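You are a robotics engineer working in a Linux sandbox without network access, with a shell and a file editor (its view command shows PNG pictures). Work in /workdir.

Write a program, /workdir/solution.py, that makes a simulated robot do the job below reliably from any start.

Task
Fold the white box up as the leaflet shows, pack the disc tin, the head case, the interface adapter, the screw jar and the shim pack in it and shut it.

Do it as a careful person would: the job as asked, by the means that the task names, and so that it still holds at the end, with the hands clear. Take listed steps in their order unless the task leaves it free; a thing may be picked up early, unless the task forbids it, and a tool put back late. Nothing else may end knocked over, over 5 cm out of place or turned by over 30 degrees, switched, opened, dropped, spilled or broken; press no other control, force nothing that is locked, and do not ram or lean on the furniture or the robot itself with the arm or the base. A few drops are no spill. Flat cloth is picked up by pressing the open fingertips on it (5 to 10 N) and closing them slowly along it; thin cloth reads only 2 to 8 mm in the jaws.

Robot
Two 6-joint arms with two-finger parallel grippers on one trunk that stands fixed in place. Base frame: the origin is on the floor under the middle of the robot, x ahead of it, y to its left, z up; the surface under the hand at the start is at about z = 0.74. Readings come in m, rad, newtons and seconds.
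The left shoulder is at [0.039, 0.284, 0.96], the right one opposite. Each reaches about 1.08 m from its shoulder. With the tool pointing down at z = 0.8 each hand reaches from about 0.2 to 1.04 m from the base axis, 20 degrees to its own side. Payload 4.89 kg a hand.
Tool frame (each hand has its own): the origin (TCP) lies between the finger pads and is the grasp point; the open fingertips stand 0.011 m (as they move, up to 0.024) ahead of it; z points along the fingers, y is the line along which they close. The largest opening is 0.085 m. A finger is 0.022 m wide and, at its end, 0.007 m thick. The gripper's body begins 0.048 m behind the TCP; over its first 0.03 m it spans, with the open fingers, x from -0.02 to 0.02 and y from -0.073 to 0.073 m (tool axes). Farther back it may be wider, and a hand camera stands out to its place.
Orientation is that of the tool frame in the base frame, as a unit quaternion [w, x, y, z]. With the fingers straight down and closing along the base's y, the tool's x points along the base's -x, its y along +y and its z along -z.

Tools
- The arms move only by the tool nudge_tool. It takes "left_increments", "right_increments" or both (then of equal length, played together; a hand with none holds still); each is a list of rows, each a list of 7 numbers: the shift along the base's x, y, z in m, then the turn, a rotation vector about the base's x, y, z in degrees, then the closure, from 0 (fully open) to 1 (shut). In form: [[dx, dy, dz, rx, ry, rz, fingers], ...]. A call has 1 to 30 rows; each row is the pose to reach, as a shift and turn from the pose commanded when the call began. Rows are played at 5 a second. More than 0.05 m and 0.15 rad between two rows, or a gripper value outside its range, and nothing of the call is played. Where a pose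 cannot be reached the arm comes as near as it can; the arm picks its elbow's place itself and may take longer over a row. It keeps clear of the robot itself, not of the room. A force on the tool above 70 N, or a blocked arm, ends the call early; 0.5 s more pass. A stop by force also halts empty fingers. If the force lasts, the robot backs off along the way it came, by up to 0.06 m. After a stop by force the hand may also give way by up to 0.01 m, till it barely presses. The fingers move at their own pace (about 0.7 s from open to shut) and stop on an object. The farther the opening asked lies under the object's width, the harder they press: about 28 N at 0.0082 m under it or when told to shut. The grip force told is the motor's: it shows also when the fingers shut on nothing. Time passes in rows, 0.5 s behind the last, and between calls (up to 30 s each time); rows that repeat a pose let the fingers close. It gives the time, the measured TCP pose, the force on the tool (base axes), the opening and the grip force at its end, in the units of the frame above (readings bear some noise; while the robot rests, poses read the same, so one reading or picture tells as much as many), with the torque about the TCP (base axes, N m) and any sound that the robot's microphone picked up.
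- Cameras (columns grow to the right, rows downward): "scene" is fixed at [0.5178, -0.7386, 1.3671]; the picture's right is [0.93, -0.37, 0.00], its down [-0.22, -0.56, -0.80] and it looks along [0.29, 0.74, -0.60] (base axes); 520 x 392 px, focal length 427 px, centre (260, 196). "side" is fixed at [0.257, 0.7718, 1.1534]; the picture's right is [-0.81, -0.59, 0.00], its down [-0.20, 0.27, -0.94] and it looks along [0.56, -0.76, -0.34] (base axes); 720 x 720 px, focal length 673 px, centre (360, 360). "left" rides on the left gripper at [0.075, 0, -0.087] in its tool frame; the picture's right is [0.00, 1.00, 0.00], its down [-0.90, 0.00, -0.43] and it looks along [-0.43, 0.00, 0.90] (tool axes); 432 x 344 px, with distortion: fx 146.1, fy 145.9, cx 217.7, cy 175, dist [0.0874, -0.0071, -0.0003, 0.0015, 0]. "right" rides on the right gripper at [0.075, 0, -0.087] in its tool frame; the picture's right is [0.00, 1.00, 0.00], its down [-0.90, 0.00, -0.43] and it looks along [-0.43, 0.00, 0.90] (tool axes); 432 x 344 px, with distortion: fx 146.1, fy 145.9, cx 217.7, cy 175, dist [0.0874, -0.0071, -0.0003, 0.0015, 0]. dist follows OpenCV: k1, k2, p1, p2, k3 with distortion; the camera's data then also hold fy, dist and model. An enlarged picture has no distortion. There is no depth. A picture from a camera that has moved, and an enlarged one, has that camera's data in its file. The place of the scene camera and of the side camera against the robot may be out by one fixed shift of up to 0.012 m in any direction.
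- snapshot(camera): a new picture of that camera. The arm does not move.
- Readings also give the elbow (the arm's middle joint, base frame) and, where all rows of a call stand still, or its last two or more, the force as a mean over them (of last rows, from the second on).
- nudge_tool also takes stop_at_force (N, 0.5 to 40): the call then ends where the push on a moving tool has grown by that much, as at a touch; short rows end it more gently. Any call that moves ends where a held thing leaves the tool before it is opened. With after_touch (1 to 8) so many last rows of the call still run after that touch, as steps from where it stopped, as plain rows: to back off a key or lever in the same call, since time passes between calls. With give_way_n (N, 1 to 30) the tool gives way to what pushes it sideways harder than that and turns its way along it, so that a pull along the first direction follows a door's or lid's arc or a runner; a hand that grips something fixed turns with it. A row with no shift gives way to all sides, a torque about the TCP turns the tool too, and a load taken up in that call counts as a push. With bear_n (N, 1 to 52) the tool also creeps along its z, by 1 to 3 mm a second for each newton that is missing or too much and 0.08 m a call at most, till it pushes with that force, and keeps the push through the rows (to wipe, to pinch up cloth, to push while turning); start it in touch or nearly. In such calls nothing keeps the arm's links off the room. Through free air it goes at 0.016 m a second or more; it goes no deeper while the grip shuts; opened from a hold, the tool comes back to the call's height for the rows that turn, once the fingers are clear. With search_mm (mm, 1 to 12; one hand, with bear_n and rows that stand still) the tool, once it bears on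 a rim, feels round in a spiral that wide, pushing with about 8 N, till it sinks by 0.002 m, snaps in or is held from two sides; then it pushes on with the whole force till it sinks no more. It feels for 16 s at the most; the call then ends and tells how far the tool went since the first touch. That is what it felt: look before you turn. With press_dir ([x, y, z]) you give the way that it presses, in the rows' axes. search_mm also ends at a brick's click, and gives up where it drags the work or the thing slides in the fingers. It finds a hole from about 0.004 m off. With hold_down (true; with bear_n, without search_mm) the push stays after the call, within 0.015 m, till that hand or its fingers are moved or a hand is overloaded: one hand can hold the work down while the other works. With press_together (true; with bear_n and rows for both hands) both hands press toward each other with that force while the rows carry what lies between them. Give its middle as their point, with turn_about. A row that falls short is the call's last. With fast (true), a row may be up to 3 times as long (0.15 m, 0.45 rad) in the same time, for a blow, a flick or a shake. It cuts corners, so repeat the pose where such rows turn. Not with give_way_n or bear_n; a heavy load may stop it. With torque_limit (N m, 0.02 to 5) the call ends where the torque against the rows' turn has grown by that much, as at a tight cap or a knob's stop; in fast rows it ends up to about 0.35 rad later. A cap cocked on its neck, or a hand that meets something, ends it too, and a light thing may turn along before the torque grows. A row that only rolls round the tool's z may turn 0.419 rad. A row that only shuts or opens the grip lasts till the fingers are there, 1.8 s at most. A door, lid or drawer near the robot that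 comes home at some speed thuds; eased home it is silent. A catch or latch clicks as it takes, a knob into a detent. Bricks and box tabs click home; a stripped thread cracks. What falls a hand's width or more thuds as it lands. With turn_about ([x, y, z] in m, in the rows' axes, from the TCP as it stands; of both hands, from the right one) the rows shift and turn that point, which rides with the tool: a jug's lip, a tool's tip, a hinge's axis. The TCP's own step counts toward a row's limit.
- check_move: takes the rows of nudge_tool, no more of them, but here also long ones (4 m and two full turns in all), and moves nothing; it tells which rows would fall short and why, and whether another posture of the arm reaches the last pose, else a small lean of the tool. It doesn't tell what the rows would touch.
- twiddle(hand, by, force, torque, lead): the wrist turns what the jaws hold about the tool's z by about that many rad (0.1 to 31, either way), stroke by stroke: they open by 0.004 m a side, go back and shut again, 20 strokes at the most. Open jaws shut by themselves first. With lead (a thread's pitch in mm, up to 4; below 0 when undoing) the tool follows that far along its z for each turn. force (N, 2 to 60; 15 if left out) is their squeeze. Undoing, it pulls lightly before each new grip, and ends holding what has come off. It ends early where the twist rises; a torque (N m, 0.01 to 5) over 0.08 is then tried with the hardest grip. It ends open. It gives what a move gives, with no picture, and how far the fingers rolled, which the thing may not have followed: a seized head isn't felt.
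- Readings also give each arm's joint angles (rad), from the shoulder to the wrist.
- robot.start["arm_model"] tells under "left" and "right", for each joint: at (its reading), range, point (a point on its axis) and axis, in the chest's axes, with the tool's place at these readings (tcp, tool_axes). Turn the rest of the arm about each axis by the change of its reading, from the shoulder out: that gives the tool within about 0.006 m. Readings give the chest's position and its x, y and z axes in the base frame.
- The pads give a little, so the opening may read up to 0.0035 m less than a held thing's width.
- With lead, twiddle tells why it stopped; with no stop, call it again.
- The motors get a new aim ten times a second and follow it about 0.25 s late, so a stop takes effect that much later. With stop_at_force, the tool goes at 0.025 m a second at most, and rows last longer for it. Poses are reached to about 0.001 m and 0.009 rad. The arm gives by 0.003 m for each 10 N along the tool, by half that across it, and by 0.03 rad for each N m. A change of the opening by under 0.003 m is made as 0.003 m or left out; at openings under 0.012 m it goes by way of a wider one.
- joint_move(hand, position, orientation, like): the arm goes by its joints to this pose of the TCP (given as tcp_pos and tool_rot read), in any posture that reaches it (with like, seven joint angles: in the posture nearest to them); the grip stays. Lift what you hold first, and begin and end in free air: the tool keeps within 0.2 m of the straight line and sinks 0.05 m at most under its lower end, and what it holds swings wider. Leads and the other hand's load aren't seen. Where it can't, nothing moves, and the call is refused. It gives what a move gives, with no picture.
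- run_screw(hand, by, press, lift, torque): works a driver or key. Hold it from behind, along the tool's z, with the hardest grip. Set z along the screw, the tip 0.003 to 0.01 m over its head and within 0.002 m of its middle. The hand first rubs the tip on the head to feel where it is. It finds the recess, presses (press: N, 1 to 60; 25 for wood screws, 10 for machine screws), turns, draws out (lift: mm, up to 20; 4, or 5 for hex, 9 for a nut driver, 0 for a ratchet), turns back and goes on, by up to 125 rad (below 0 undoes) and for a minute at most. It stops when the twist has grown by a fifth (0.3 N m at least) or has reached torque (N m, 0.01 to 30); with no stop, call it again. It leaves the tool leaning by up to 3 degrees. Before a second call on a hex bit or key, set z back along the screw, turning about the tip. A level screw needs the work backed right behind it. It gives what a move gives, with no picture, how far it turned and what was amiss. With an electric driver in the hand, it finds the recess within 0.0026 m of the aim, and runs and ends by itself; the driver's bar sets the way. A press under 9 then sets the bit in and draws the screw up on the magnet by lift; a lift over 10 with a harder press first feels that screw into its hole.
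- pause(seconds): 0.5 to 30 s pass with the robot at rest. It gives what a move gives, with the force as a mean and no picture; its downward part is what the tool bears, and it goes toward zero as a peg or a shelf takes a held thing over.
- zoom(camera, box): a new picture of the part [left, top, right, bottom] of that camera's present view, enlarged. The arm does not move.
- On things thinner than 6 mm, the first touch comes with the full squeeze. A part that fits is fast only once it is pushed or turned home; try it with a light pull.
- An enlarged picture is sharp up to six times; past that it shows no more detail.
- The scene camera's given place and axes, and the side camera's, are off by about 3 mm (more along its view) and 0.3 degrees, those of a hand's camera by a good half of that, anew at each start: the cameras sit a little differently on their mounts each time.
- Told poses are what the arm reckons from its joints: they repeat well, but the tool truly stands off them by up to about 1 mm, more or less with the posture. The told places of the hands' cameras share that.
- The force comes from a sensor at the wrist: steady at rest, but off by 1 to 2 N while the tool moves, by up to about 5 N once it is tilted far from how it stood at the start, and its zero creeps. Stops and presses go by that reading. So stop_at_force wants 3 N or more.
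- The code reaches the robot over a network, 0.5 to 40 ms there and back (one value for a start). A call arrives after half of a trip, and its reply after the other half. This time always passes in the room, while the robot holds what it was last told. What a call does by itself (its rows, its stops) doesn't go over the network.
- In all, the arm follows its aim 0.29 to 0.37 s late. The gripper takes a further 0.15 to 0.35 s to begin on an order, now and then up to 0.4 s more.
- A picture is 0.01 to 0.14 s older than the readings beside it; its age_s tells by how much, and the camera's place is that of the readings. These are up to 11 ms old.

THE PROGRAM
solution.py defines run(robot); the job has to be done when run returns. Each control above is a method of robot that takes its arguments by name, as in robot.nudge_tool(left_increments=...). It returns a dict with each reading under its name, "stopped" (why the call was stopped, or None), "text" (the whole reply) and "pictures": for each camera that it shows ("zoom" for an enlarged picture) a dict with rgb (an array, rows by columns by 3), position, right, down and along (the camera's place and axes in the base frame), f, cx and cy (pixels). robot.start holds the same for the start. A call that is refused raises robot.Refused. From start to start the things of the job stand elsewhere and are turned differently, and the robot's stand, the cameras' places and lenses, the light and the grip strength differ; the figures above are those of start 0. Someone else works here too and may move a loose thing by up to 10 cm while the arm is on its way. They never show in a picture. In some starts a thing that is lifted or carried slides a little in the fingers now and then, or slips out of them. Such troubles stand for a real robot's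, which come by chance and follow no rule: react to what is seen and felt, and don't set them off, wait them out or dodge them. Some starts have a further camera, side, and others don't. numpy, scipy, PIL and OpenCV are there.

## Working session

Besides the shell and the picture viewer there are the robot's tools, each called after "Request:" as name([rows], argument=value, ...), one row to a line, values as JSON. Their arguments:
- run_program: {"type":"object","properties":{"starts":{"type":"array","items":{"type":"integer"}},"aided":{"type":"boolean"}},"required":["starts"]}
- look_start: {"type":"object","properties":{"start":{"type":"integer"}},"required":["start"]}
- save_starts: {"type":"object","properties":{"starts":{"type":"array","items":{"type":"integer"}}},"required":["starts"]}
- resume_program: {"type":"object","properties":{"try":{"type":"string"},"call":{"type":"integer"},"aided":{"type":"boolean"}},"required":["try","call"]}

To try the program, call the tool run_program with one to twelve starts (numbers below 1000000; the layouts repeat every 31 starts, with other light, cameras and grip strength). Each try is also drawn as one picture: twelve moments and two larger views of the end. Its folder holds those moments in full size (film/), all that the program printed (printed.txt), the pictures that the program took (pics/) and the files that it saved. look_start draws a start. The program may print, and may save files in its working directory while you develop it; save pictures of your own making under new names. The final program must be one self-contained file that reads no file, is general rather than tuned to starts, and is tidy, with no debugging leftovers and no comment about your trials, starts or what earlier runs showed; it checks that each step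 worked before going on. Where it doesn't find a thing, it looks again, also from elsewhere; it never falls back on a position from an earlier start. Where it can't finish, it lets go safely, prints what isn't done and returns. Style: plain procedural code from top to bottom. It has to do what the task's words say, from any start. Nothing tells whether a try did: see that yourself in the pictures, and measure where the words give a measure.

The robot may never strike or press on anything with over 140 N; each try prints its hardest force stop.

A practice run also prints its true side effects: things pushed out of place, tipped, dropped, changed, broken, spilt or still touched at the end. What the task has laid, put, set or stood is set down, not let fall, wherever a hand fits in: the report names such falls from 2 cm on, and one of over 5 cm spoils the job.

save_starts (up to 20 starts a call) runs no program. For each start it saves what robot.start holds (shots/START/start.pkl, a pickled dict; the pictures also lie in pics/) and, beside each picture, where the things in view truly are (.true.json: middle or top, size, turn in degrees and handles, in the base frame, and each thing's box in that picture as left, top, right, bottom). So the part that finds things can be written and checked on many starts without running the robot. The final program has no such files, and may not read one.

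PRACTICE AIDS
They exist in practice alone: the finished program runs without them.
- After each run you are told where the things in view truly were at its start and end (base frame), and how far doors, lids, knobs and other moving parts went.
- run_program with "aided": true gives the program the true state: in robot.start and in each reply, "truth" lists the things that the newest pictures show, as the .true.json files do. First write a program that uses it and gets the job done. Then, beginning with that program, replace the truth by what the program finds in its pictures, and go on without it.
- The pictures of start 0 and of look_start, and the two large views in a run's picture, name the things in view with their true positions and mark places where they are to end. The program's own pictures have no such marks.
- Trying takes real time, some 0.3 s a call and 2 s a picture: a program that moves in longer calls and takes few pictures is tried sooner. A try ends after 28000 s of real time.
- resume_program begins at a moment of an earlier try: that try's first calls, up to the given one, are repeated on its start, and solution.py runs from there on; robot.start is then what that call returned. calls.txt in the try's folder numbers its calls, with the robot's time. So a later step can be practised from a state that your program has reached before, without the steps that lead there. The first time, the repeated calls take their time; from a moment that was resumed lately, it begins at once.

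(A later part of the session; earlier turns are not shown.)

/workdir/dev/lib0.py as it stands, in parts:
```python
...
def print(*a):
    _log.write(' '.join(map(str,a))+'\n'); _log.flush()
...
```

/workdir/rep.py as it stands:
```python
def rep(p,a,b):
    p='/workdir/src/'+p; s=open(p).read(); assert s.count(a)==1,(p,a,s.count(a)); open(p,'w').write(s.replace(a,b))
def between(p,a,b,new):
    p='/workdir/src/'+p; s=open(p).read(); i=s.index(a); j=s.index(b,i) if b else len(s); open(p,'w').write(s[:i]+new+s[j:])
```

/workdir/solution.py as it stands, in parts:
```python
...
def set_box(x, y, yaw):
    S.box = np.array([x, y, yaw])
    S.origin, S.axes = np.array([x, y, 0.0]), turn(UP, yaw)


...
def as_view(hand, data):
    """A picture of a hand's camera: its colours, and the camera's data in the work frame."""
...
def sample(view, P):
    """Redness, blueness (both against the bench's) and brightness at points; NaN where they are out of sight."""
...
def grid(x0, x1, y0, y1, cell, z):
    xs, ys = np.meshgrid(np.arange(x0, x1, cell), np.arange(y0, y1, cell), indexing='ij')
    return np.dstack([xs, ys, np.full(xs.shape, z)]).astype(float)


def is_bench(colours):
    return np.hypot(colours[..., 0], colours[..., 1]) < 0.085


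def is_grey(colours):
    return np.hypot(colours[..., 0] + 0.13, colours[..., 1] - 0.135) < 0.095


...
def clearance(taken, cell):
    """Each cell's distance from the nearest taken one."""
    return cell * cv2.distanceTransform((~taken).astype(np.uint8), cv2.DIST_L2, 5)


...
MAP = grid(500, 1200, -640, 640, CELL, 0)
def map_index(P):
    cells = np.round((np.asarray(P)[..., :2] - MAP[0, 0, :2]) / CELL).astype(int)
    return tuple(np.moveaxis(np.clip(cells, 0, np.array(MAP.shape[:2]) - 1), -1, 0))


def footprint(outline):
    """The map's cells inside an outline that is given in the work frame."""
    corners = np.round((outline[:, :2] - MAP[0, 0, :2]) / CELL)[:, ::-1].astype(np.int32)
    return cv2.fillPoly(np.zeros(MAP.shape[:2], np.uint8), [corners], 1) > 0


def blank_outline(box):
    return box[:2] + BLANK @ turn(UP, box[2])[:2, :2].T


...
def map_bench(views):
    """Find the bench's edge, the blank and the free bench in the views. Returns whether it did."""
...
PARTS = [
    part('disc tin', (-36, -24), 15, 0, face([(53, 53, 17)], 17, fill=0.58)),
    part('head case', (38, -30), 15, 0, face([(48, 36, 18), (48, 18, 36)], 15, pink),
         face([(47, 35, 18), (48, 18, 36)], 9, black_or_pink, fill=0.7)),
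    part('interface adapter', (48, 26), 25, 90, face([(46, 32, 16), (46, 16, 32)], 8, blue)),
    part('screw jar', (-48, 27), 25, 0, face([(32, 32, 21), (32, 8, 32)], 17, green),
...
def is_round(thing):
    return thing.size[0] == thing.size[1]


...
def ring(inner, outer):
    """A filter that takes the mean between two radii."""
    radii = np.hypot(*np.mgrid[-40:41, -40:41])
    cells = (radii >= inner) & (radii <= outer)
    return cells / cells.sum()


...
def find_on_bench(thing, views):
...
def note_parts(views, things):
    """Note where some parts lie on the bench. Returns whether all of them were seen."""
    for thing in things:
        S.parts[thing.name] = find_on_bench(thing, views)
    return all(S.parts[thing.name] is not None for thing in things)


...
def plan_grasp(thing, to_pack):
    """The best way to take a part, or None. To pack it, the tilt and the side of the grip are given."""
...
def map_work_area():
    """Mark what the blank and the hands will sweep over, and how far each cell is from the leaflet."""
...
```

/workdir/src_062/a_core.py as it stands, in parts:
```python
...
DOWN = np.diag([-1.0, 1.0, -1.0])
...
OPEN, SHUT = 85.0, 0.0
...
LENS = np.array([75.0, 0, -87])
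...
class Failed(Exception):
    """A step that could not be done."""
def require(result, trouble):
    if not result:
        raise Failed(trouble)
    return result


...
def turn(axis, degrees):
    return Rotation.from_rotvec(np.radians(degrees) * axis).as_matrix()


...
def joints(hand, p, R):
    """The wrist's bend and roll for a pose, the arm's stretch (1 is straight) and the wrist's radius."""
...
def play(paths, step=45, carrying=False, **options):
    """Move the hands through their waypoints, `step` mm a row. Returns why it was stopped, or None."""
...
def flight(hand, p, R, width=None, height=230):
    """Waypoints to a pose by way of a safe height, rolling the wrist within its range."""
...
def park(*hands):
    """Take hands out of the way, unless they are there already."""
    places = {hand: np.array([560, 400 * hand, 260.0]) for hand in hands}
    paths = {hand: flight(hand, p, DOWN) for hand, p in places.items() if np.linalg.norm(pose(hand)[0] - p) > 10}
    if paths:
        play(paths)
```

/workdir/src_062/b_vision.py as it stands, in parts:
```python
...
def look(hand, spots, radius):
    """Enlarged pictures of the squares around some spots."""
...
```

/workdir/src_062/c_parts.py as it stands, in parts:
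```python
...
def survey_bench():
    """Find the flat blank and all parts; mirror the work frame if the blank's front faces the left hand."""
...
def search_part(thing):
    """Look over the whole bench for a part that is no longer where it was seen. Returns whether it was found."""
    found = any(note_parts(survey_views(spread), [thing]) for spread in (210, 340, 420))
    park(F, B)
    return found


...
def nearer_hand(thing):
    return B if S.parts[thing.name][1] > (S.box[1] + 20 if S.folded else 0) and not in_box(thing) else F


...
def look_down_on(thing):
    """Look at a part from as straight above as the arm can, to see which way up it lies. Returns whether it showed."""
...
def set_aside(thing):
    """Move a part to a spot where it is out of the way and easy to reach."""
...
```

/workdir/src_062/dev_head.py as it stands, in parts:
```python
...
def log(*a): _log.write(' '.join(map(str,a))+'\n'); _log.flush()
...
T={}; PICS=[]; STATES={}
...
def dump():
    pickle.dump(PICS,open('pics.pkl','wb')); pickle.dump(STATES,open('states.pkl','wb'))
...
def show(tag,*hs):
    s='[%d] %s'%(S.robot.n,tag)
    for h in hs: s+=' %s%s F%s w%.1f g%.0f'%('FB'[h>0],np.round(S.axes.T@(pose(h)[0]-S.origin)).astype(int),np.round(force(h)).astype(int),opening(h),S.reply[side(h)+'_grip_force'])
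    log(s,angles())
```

View /tmp/s.png

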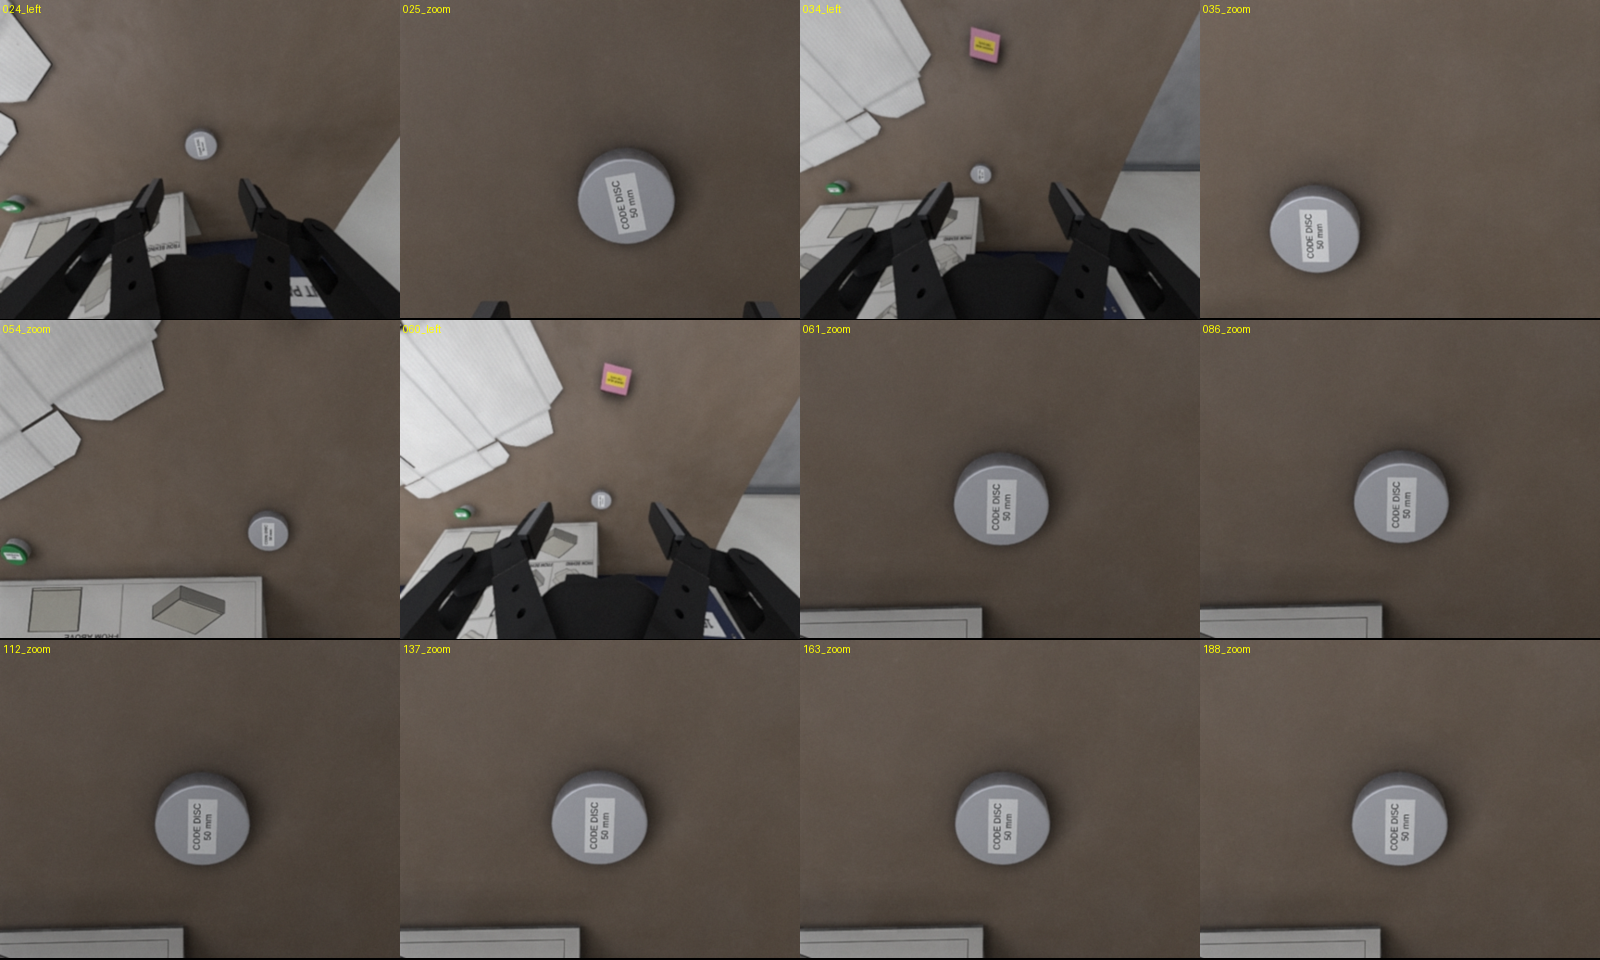

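```bash
cd /workdir && cat > off.py <<'E'
"""offline views from a run's pics folder"""
import json, glob, os, importlib.util, sys
import numpy as np
from PIL import Image
from scipy.spatial.transform import Rotation
def load(path='solution.py'):
    sp=importlib.util.spec_from_file_location('sol',path); m=importlib.util.module_from_spec(sp); sp.loader.exec_module(m); return m
def reset(m,mirror=1):
    S=m.S; S.mirror=np.array([1,mirror,1.]); S.folded=False; S.parts={}
    S.mount={n:np.zeros(6) for n in('left','right')}; S.bench_colour={n:np.zeros(2) for n in S.mount}; m.set_box(0,0,0)
def listing(d):
    out=[];side=None
    for f in sorted(glob.glob(d+'/pics/*.png')):
        b=os.path.basename(f)[:-4]; n,k=b.split('_')
        if k in('left','right'): side=k
        if k=='zoom': out.append((int(n),side,f))
    return out
def view(m,side,f):
    S=m.S; j=json.load(open(f[:-4]+'.json')); j={k:(np.array(v) if isinstance(v,list) else v) for k,v in j.items()}
    j['rgb']=np.array(Image.open(f).convert('RGB'))
    C=np.array([j['right'],j['down'],j['along']]).T
    Ct=np.array([[0,1,0],[-0.9028,0,-0.4301],[-0.4301,0,0.9028]]).T
    R=Rotation.from_matrix(C@Ct.T); x,y,z,w=R.as_quat()
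    S.reply={side+'_tool_rot':[w,x,y,z],side+'_tcp_pos':j['position']-R.as_matrix()@m.LENS/1000}
    hand=int((1 if side=='left' else -1)*S.mirror[1])
    return m.as_view(hand,j)
E
cat > t9326.py <<'E'
from off import *
import cv2
m=load(sys.argv[1] if len(sys.argv)>1 else 'solution.py'); reset(m); S=m.S
L=listing('runs/063_start9326')
vs=[view(m,s,f) for n,s,f in L[:8]]
print(m.map_bench(vs),S.box,S.bench_colour)
tin=m.PARTS[0]
for n,s,f in L[:30]:
    v=view(m,s,f)
    if s!='left': continue
    c=m.grid(930,1050,130,300,1,17); col=m.sample(v,c)
    a=cv2.filter2D(m.is_grey(col).astype(np.float32),-1,m.ring(0,22.5)); b=cv2.filter2D(np.where(m.is_bench(col),0,np.float32(1)),-1,m.ring(31,36.5))
    i=np.unravel_index((a-b).argmax(),a.shape)
    k=(60,59) if n>30 else (28,112)
    print(n,m.find_on_bench(tin,[v]),'grey %.2f ring %.2f'%(a[i],b[i]),c[i][:2],'at true: %.2f %.2f'%(a[k],b[k]),col[k[0],k[1]+17],col[k[0],k[1]+34],col[k[0]-31,k[1]],col[k[0]-50,k[1]])
E
python3 t9326.py
```

```text
True [ 818.44029057 -190.27530882   25.30401555] {'left': array([ 0.11722796, -0.11127146]), 'right': array([ 0.10983872, -0.08220198])}
8 None grey 0.00 ring 1.00 [930. 130.] at true: 0.00 1.00 [nan nan nan] [nan nan nan] [nan nan nan] [nan nan nan]
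9 None grey 0.00 ring 1.00 [930. 130.] at true: 0.00 1.00 [nan nan nan] [nan nan nan] [nan nan nan] [nan nan nan]
18 [958.19891084 241.8112057    0.        ] grey 1.00 ring 0.18 [957. 240.] at true: 1.00 0.18 [-0.12970041  0.14729647  0.23019256] [ 0.00492217 -0.00509626  0.0414915 ] [ 0.00892026 -0.00391507  0.05354439] [ 0.0021904  -0.01821978  0.05717518]
19 None grey 0.95 ring 0.45 [960. 249.] at true: 0.85 0.52 [-0.12640506  0.1481987   0.27194002] [ 5.28633595e-03 -7.87675381e-05  4.91330884e-02] [ 0.00271869 -0.00420636  0.06684525] [ 0.00438891 -0.01655565  0.06225516]
25 [957.5849767  242.06372726   0.        ] grey 1.00 ring 0.15 [959. 243.] at true: 1.00 0.16 [-0.12577649  0.15192531  0.22780798] [-0.00563041 -0.01403925  0.0382975 ] [nan nan nan] [nan nan nan]
35 None grey 0.38 ring 0.31 [957. 191.] at true: 0.14 0.72 [nan nan nan] [nan nan nan] [-0.09698621  0.14713013  0.07823972] [-0.00522962  0.01275957  0.08982074]
44 None grey 0.00 ring 1.00 [930. 130.] at true: 0.00 1.00 [nan nan nan] [nan nan nan] [nan nan nan] [nan nan nan]
45 None grey 0.00 ring 1.00 [930. 130.] at true: 0.00 1.00 [nan nan nan] [nan nan nan] [nan nan nan] [nan nan nan]
54 [990.32577845 189.04450043   0.        ] grey 1.00 ring 0.06 [987. 189.] at true: 1.00 0.13 [-0.12544456  0.15238581  0.24389519] [-0.0102986   0.00463056  0.03991755] [-0.10032085  0.14716049  0.07791959] [-0.00805033 -0.00685291  0.0619471 ]
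55 None grey 0.00 ring -0.00 [1004.  286.] at true: 0.00 1.00 [nan nan nan] [nan nan nan] [nan nan nan] [nan nan nan]
61 None grey 0.00 ring 0.29 [937. 231.] at true: 0.00 0.94 [nan nan nan] [nan nan nan] [nan nan nan] [-0.00086228  0.00700866  0.06134415]
70 None grey 0.00 ring 1.00 [930. 130.] at true: 0.00 1.00 [nan nan nan] [nan nan nan] [nan nan nan] [nan nan nan]
71 None grey 0.00 ring 1.00 [930. 130.] at true: 0.00 1.00 [nan nan nan] [nan nan nan] [nan nan nan] [nan nan nan]
79 [989.95665029 189.17716073   0.        ] grey 1.00 ring 0.06 [987. 189.] at true: 1.00 0.14 [-0.12485063  0.14743738  0.29761827] [-0.00988681  0.0087073   0.04968458] [-0.09968481  0.15256287  0.08266824] [-0.00293602  0.00397518  0.07597018]
80 None grey 0.00 ring -0.00 [967. 276.] at true: 0.00 1.00 [nan nan nan] [nan nan nan] [nan nan nan] [nan nan nan]
86 None grey 0.01 ring 0.34 [940. 176.] at true: 0.00 0.96 [nan nan nan] [nan nan nan] [nan nan nan] [-0.00561889  0.01476911  0.06468023]
```

```bash
cd /workdir && cat rep.py && grep -n -A14 "^def look_down_on" src/c_parts.py && grep -n -A26 "^def pick(" src/c_parts.py && grep -n -A10 "^def search_part" src/c_parts.py && grep -n -A10 "^def note_parts" src/c_parts.py && cat src/x_flip.py | head -60; ls src
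```

```text
def rep(p,a,b):
    p='/workdir/src/'+p; s=open(p).read(); assert s.count(a)==1,(p,a,s.count(a)); open(p,'w').write(s.replace(a,b))
def between(p,a,b,new):
    p='/workdir/src/'+p; s=open(p).read(); i=s.index(a); j=s.index(b,i) if b else len(s); open(p,'w').write(s[:i]+new+s[j:])
135:def look_down_on(thing):
136-    """Look at a part from as straight above as the arm can, to see which way up it lies. Returns whether it showed."""
137-    hand, (x, y, _) = nearer_hand(thing), S.parts[thing.name]
138-    p = np.array([x, y, 320]) - DOWN @ LENS
139-    shift = next((shift for shift in range(0, 400, 10) if joints(hand, p - shift * X, DOWN)[1] < 0.95), 400)
140-    park(-hand)
141-    play({hand: flight(hand, p - shift * X, DOWN, OPEN)})
142-    return note_parts(look(hand, [np.array([x, y, 10])], 100), [thing])
143-
144-
145-def still_there(thing, grasp):
146-    """Take a last look from the pose before the grasp, and correct the grasp. Returns whether it can be made."""
147-    expected = S.parts[thing.name]
148-    if not note_parts(look(grasp.hand, [np.r_[expected[:2], 10]], 80), [thing]):
149-        return False
156:def pick(thing, to_pack):
157-    """Take a part from the bench. Returns the grasp, or None if there is no way."""
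158-    for _ in range(8):
159-        if S.parts[thing.name] is None and not search_part(thing):
160-            raise Failed(f'the {thing.name} was not found')
161-        if thing.dropped and not look_down_on(thing):
162-            continue
163-        grasp = plan_grasp(thing, to_pack)
164-        if grasp is None:
165-            return None
166-        p, R = grasp_pose(thing, grasp, *S.parts[thing.name][:2], 0)
167-        park(-grasp.hand)
168-        play({grasp.hand: flight(grasp.hand, p - 120 * R[:, 2], R, grasp.wide)})
169-        if (has_fallen(thing) or still_there(thing, grasp)) and take(thing, grasp):
170-            return grasp
171-    raise Failed(f'the {thing.name} could not be picked up')
172-
173-
174-def carry(thing, grasp, route, azimuth):
175-    """Take a held part low along a route of (x, y, height, tilt), turning it on the first leg.
176-
177-    Returns whether it got there.
178-    """
179-    x, y, _ = S.parts[thing.name]
180-    start = np.array([min(x, 890), y, LOW + grasp.floor, grasp.tilt])
181-    points = [(start, grasp.azimuth), ((start + route[0]) / 2, (grasp.azimuth + azimuth) / 2)]
182-    points += [(P, azimuth) for P in route]
39:def search_part(thing):
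40-    """Look over the whole bench for a part that is no longer where it was seen. Returns whether it was found."""
41-    found = any(note_parts(survey_views(spread), [thing]) for spread in (210, 340, 420))
42-    park(F, B)
43-    return found
44-
45-
46-def in_box(thing):
47-    where = S.parts[thing.name]
48-    return S.folded and where is not None and (abs((where[:2] - S.box[:2]) @ S.axes[:2, :2]) < [86, 76]).all()
49-
15:def note_parts(views, things):
16-    """Note where some parts lie on the bench. Returns whether all of them were seen."""
17-    for thing in things:
18-        S.parts[thing.name] = find_on_bench(thing, views)
19-        log('   found',thing.name,S.parts[thing.name],T.get(thing.name,{}).get('centre'),T.get(thing.name,{}).get('yaw'))  #D
20-    return all(S.parts[thing.name] is not None for thing in things)
21-
22-
23-def survey_bench():
24-    """Find the flat blank and all parts; mirror the work frame if the blank's front faces the left hand."""
25-    views = []

def where_true(thing):
    c=T[thing.name]['centre']; return 1000*c[0],1000*c[1]*S.mirror[1],1000*c[2]-740
def tip(thing,hand):
    az=180-90*hand
    play({hand: flight(hand, np.r_[S.parts[thing.name][:2],300], DOWN, OPEN)}); look(hand,[np.r_[S.parts[thing.name][:2],10]],100)
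    x,y,z=where_true(thing); C=np.array([x,y,max(z,11)])
    def P(t,lift,w=None): return C+lift*UP-(4)*lean(az,t)[:,2],lean(az,t),w
    play({hand: flight(hand,*P(33,60,70))+[P(33,4)]},step=30)
    play({hand:[jaws(SHUT)]*3}); play({hand:[P(33,35),P(0,35),P(-50,35)]},step=25)
    play({hand:[P(-50,2)]},step=4,stop_at_force=4)
    play({hand:[jaws(70)]*3+[P(-50,90)]}); S.parts[thing.name]=np.array([x,y,0])
    show('tipped %s %s'%(thing.name,T[thing.name]),hand)
_fold=fold_box
def fold_box():
    survey_bench(); map_work_area()
    k=int(S.robot.start['left_tcp_pos'][0]*1e4)%2
    for thing,n in ((PARTS[0],2),(PARTS[4],2 if k else 1)):
        g=pick(thing,False); x,y,_=parking_spot(g.hand)
        carry(thing,g,[(x,y,LOW,g.tilt)],180-90*g.hand); set_down(thing,g); S.parts[thing.name]=np.array([x,y,0])
        for _ in range(n): tip(thing,g.hand)
        thing.dropped=True; S.tag='flipped'
        log('seen',look_down_on(thing),thing.size,T[thing.name]); S.tag='survey'
        if S.parts[thing.name] is None: S.parts[thing.name]=np.array([x,y,0])
    _fold()
a_core.py
b_vision.py
c_parts.py
d_fold.py
dev_head.py
e_main.py
x1.py
x_data.py
x_dry.py
x_flip.py
```

```bash
cd /workdir && cat > mc.py <<'E'
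from off import *
import pickle
from multiprocessing import Pool
def setup(d):
    m=load('solution.py'); reset(m); S=m.S
    L=listing(d)
    vs=[view(m,s,f) for n,s,f in L[:8]]
    if not m.map_bench(vs): return d,None
    if abs((S.box[2]+180)%360-180)>90:
        reset(m,-1); vs=[view(m,s,f) for n,s,f in L[:8]]
        if not m.map_bench(vs): return d,None
    ok=m.note_parts(vs,m.PARTS)
    if not ok: return d,None
    m.map_work_area()
    return d,{k:v for k,v in vars(S).items()}
if __name__=='__main__':
    ds=sorted(glob.glob('runs/060_*')+glob.glob('runs/062_*')+glob.glob('runs/063_*'))
    with Pool(6) as p: r=p.map(setup,ds)
    print([d for d,s in r if s is None])
    pickle.dump({int(d.split('start')[1])%31:s for d,s in r if s is not None},open('layouts.pkl','wb'))
E
nproc; time python3 mc.py
cat > mc2.py <<'E'
from off import *
import pickle
from multiprocessing import Pool
LAY=pickle.load(open('layouts.pkl','rb'))
def one(k):
    m=load('solution.py'); S=m.S; vars(S).update(LAY[k]); rng=np.random.default_rng(k); out=[]
    bulky=m.clearance((m.clearance(S.bench,4)>12)&(m.MAP[...,0]>700),4)
    blank=m.clearance(m.footprint(m.blank_outline(S.box)),4)
    for t in m.PARTS:
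        p0=S.parts[t.name].copy()
        for _ in range(30):
            a=rng.uniform(0,2*np.pi); r=rng.uniform(30,100); p=p0+[r*np.cos(a),r*np.sin(a),rng.uniform(-20,20)]
            rad=np.hypot(*t.size[:2])/2 if not m.is_round(t) else t.size[0]/2
            gl=S.from_leaflet[m.map_index(p)]-rad; gb=blank[m.map_index(p)]-rad
            gp=min(np.hypot(*(S.parts[o.name][:2]-p[:2]))-rad-o.size[0]/2 for o in m.PARTS if o is not t)
            ge=p[0]-np.polyval(S.edge,p[1])-rad
            if min(gl,gb,gp,ge)<3: continue
            S.parts[t.name]=p
            g=m.plan_grasp(t,False)
            out.append((k,t.name,*p,gl,gb,gp,ge,g is not None))
        S.parts[t.name]=p0
    return out
if __name__=='__main__':
    with Pool(6) as p: r=sum(p.map(one,sorted(LAY)),[])
    bad=[x for x in r if not x[-1]]
    print(len(LAY),len(r),len(bad))
    for x in bad[:60]: print(x[0],x[1],np.round(x[2:-1]).astype(int))
E
time python3 mc2.py
```

```text
2
[]
31 3455 48
3 interface adapter [1071 -306   78   16  147  244  463]
4 interface adapter [1103 -226   54  133  181  361  498]
4 interface adapter [1118 -136   27   45  149  391  513]
4 interface adapter [1122 -160   51   69  159  388  516]
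4 interface adapter [1129 -248   52  158  209  386  525]
4 interface adapter [1146 -157   27   70  181  413  541]
4 interface adapter [1130 -147   27   59  163  399  525]
4 interface adapter [1124 -257   53  165  211  380  519]
4 interface adapter [1117 -235   25  144  195  374  512]
4 interface adapter [1077 -119   28   20  105  356  471]
4 interface adapter [1115 -204   48  112  179  374  510]
4 interface adapter [1097 -172   55   76  144  362  492]
7 interface adapter [1165 -328  154  152  310  149  554]
7 interface adapter [1122 -278  129  100  248  103  511]
7 interface adapter [1160 -266  125   92  284  143  550]
7 interface adapter [1154 -309  151  132  291  135  543]
7 interface adapter [1178 -306  121  130  314  159  567]
7 interface adapter [1147 -349  124  172  306  137  536]
7 interface adapter [1154 -240  144   64  269  142  543]
7 interface adapter [1130 -361  132  184  297  125  519]
7 interface adapter [1108 -257  145   80  231   93  497]
7 interface adapter [1106 -216  157   40  220  108  496]
7 interface adapter [1142 -227  152   52  257  135  531]
7 interface adapter [1115 -257  155   80  239  100  505]
8 screw jar [1060 -167  104   16  160   75  463]
8 screw jar [1060 -160  100    8  158   82  463]
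9 head case [1052   70  112    6  122  285  441]
9 head case [1092  100  102   29  171  313  481]
9 head case [1054   76  103   10  124  285  443]
14 head case [1134  234  170   26  182  316  523]
14 head case [1110  216  165   14  151  300  498]
14 head case [1135  263  153   58  188  307  524]
14 head case [1113  232  144   30  158  297  502]
14 head case [1117  265  178   61  168  288  505]
14 head case [1107  211  152   10  150  300  496]
14 head case [1144  282  168   72  199  310  533]
14 head case [1113  310  169  110  177  274  502]
17 interface adapter [1065 -186   89   24   96  391  456]
18 shim pack [1138 -328  115   32  258  167  532]
18 shim pack [1143 -311  130   16  263  167  538]
18 shim pack [1124 -340  117   45  248  158  518]
24 shim pack [1072 -150   78   12  154  200  467]
24 shim pack [1120 -181   93   40  208  198  515]
24 shim pack [1105 -220   93   80  215  158  500]
27 head case [1136 -345   27   59  273  240  527]
27 head case [1122 -311    0   29  248  237  513]
27 head case [1127 -318   14   32  254  239  519]
27 head case [1133 -340   16   56  268  239  525]
real	0m33.797s
user	1m2.066s
sys	0m4.235s

real	1m18.276s
user	2m34.023s
sys	0m0.223s
```

```bash
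cd /workdir && python3 - <<'E'
from rep import *
between('c_parts.py','def look_down_on(thing):','def still_there','''def look_down_on(thing):
    """Look at a part from as straight above as the arm can, to see which way up it lies. Returns whether it showed."""
    hand, (x, y, _) = nearer_hand(thing), S.parts[thing.name]
    for tilt in range(0, 41, 2):
        R = turn(Y, -tilt) @ DOWN
        p = np.array([x, y, 0]) - R @ (LENS + [0, 0, 320])
        if joints(hand, p, R)[1] < 0.95:
            break
    park(-hand)
    play({hand: flight(hand, p, R, OPEN)})
    where = find_on_bench(thing, look(hand, [np.array([x, y, 10])], 100))
    log('   down',thing.name,tilt,where,thing.size,T.get(thing.name,{}).get('centre'),T.get(thing.name,{}).get('yaw'))  #D
    if where is not None:
        S.parts[thing.name] = where
    return where is not None


def find_again(thing):
    """Find a part that is no longer where it was seen, or that may have fallen over."""
    if S.parts[thing.name] is None or not look_down_on(thing):
        require(search_part(thing), f'the {thing.name} was not found')
        if thing.dropped:
            look_down_on(thing)


''')
rep('c_parts.py','''        if S.parts[thing.name] is None and not search_part(thing):
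            raise Failed(f'the {thing.name} was not found')
        if thing.dropped and not look_down_on(thing):
            continue
''','''        if thing.dropped or S.parts[thing.name] is None:
            find_again(thing)
''')
E
cat > src/x_drop.py <<'E'

def fold_box():
    survey_bench(); map_work_area()
    for thing in PARTS:
        thing.dropped=True
        find_again(thing)
    for thing in sorted(PARTS,key=lambda t:-S.parts[t.name][0])[:2]:
        set_aside(thing); show('set aside '+thing.name)
    raise Failed('test over')
E
./mk.sh x_drop.py; grep -n -A22 "^def run" src/e_main.py
```

```text
163:def run(robot):
164-    S.robot, S.reply, S.mirror, S.clicks, S.folded = robot, robot.start, np.ones(3), 0, False
165-    S.width = {name: OPEN for name in ('left', 'right')}
166-    S.mount = {name: np.zeros(6) for name in S.width}
167-    S.bench_colour = {name: np.zeros(2) for name in S.width}
168-    S.parts = {}
169-    set_box(0, 0, 0)
170-    todo = ['fold the box'] + [f'pack the {thing.name}' for thing in PARTS] + ['shut the box']
171-    S.robot=Spy(robot); S.tag='survey'  #D
172-    try:
173-        fold_box()
174-        todo.pop(0)
175-        S.tag='pack'  #D
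176-        for thing in PARTS:
177-            pack(thing)
178-            todo.pop(0)
179-        shut_box()
180-    except (Failed, robot.Refused) as trouble:
181-        print(f'Stopped: {trouble}. Not done: {", ".join(todo)}.')
182-        log('FAILED',trouble)  #D
183-    finally:
184-        withdraw()
185-        show('end'); dump()  #D
```

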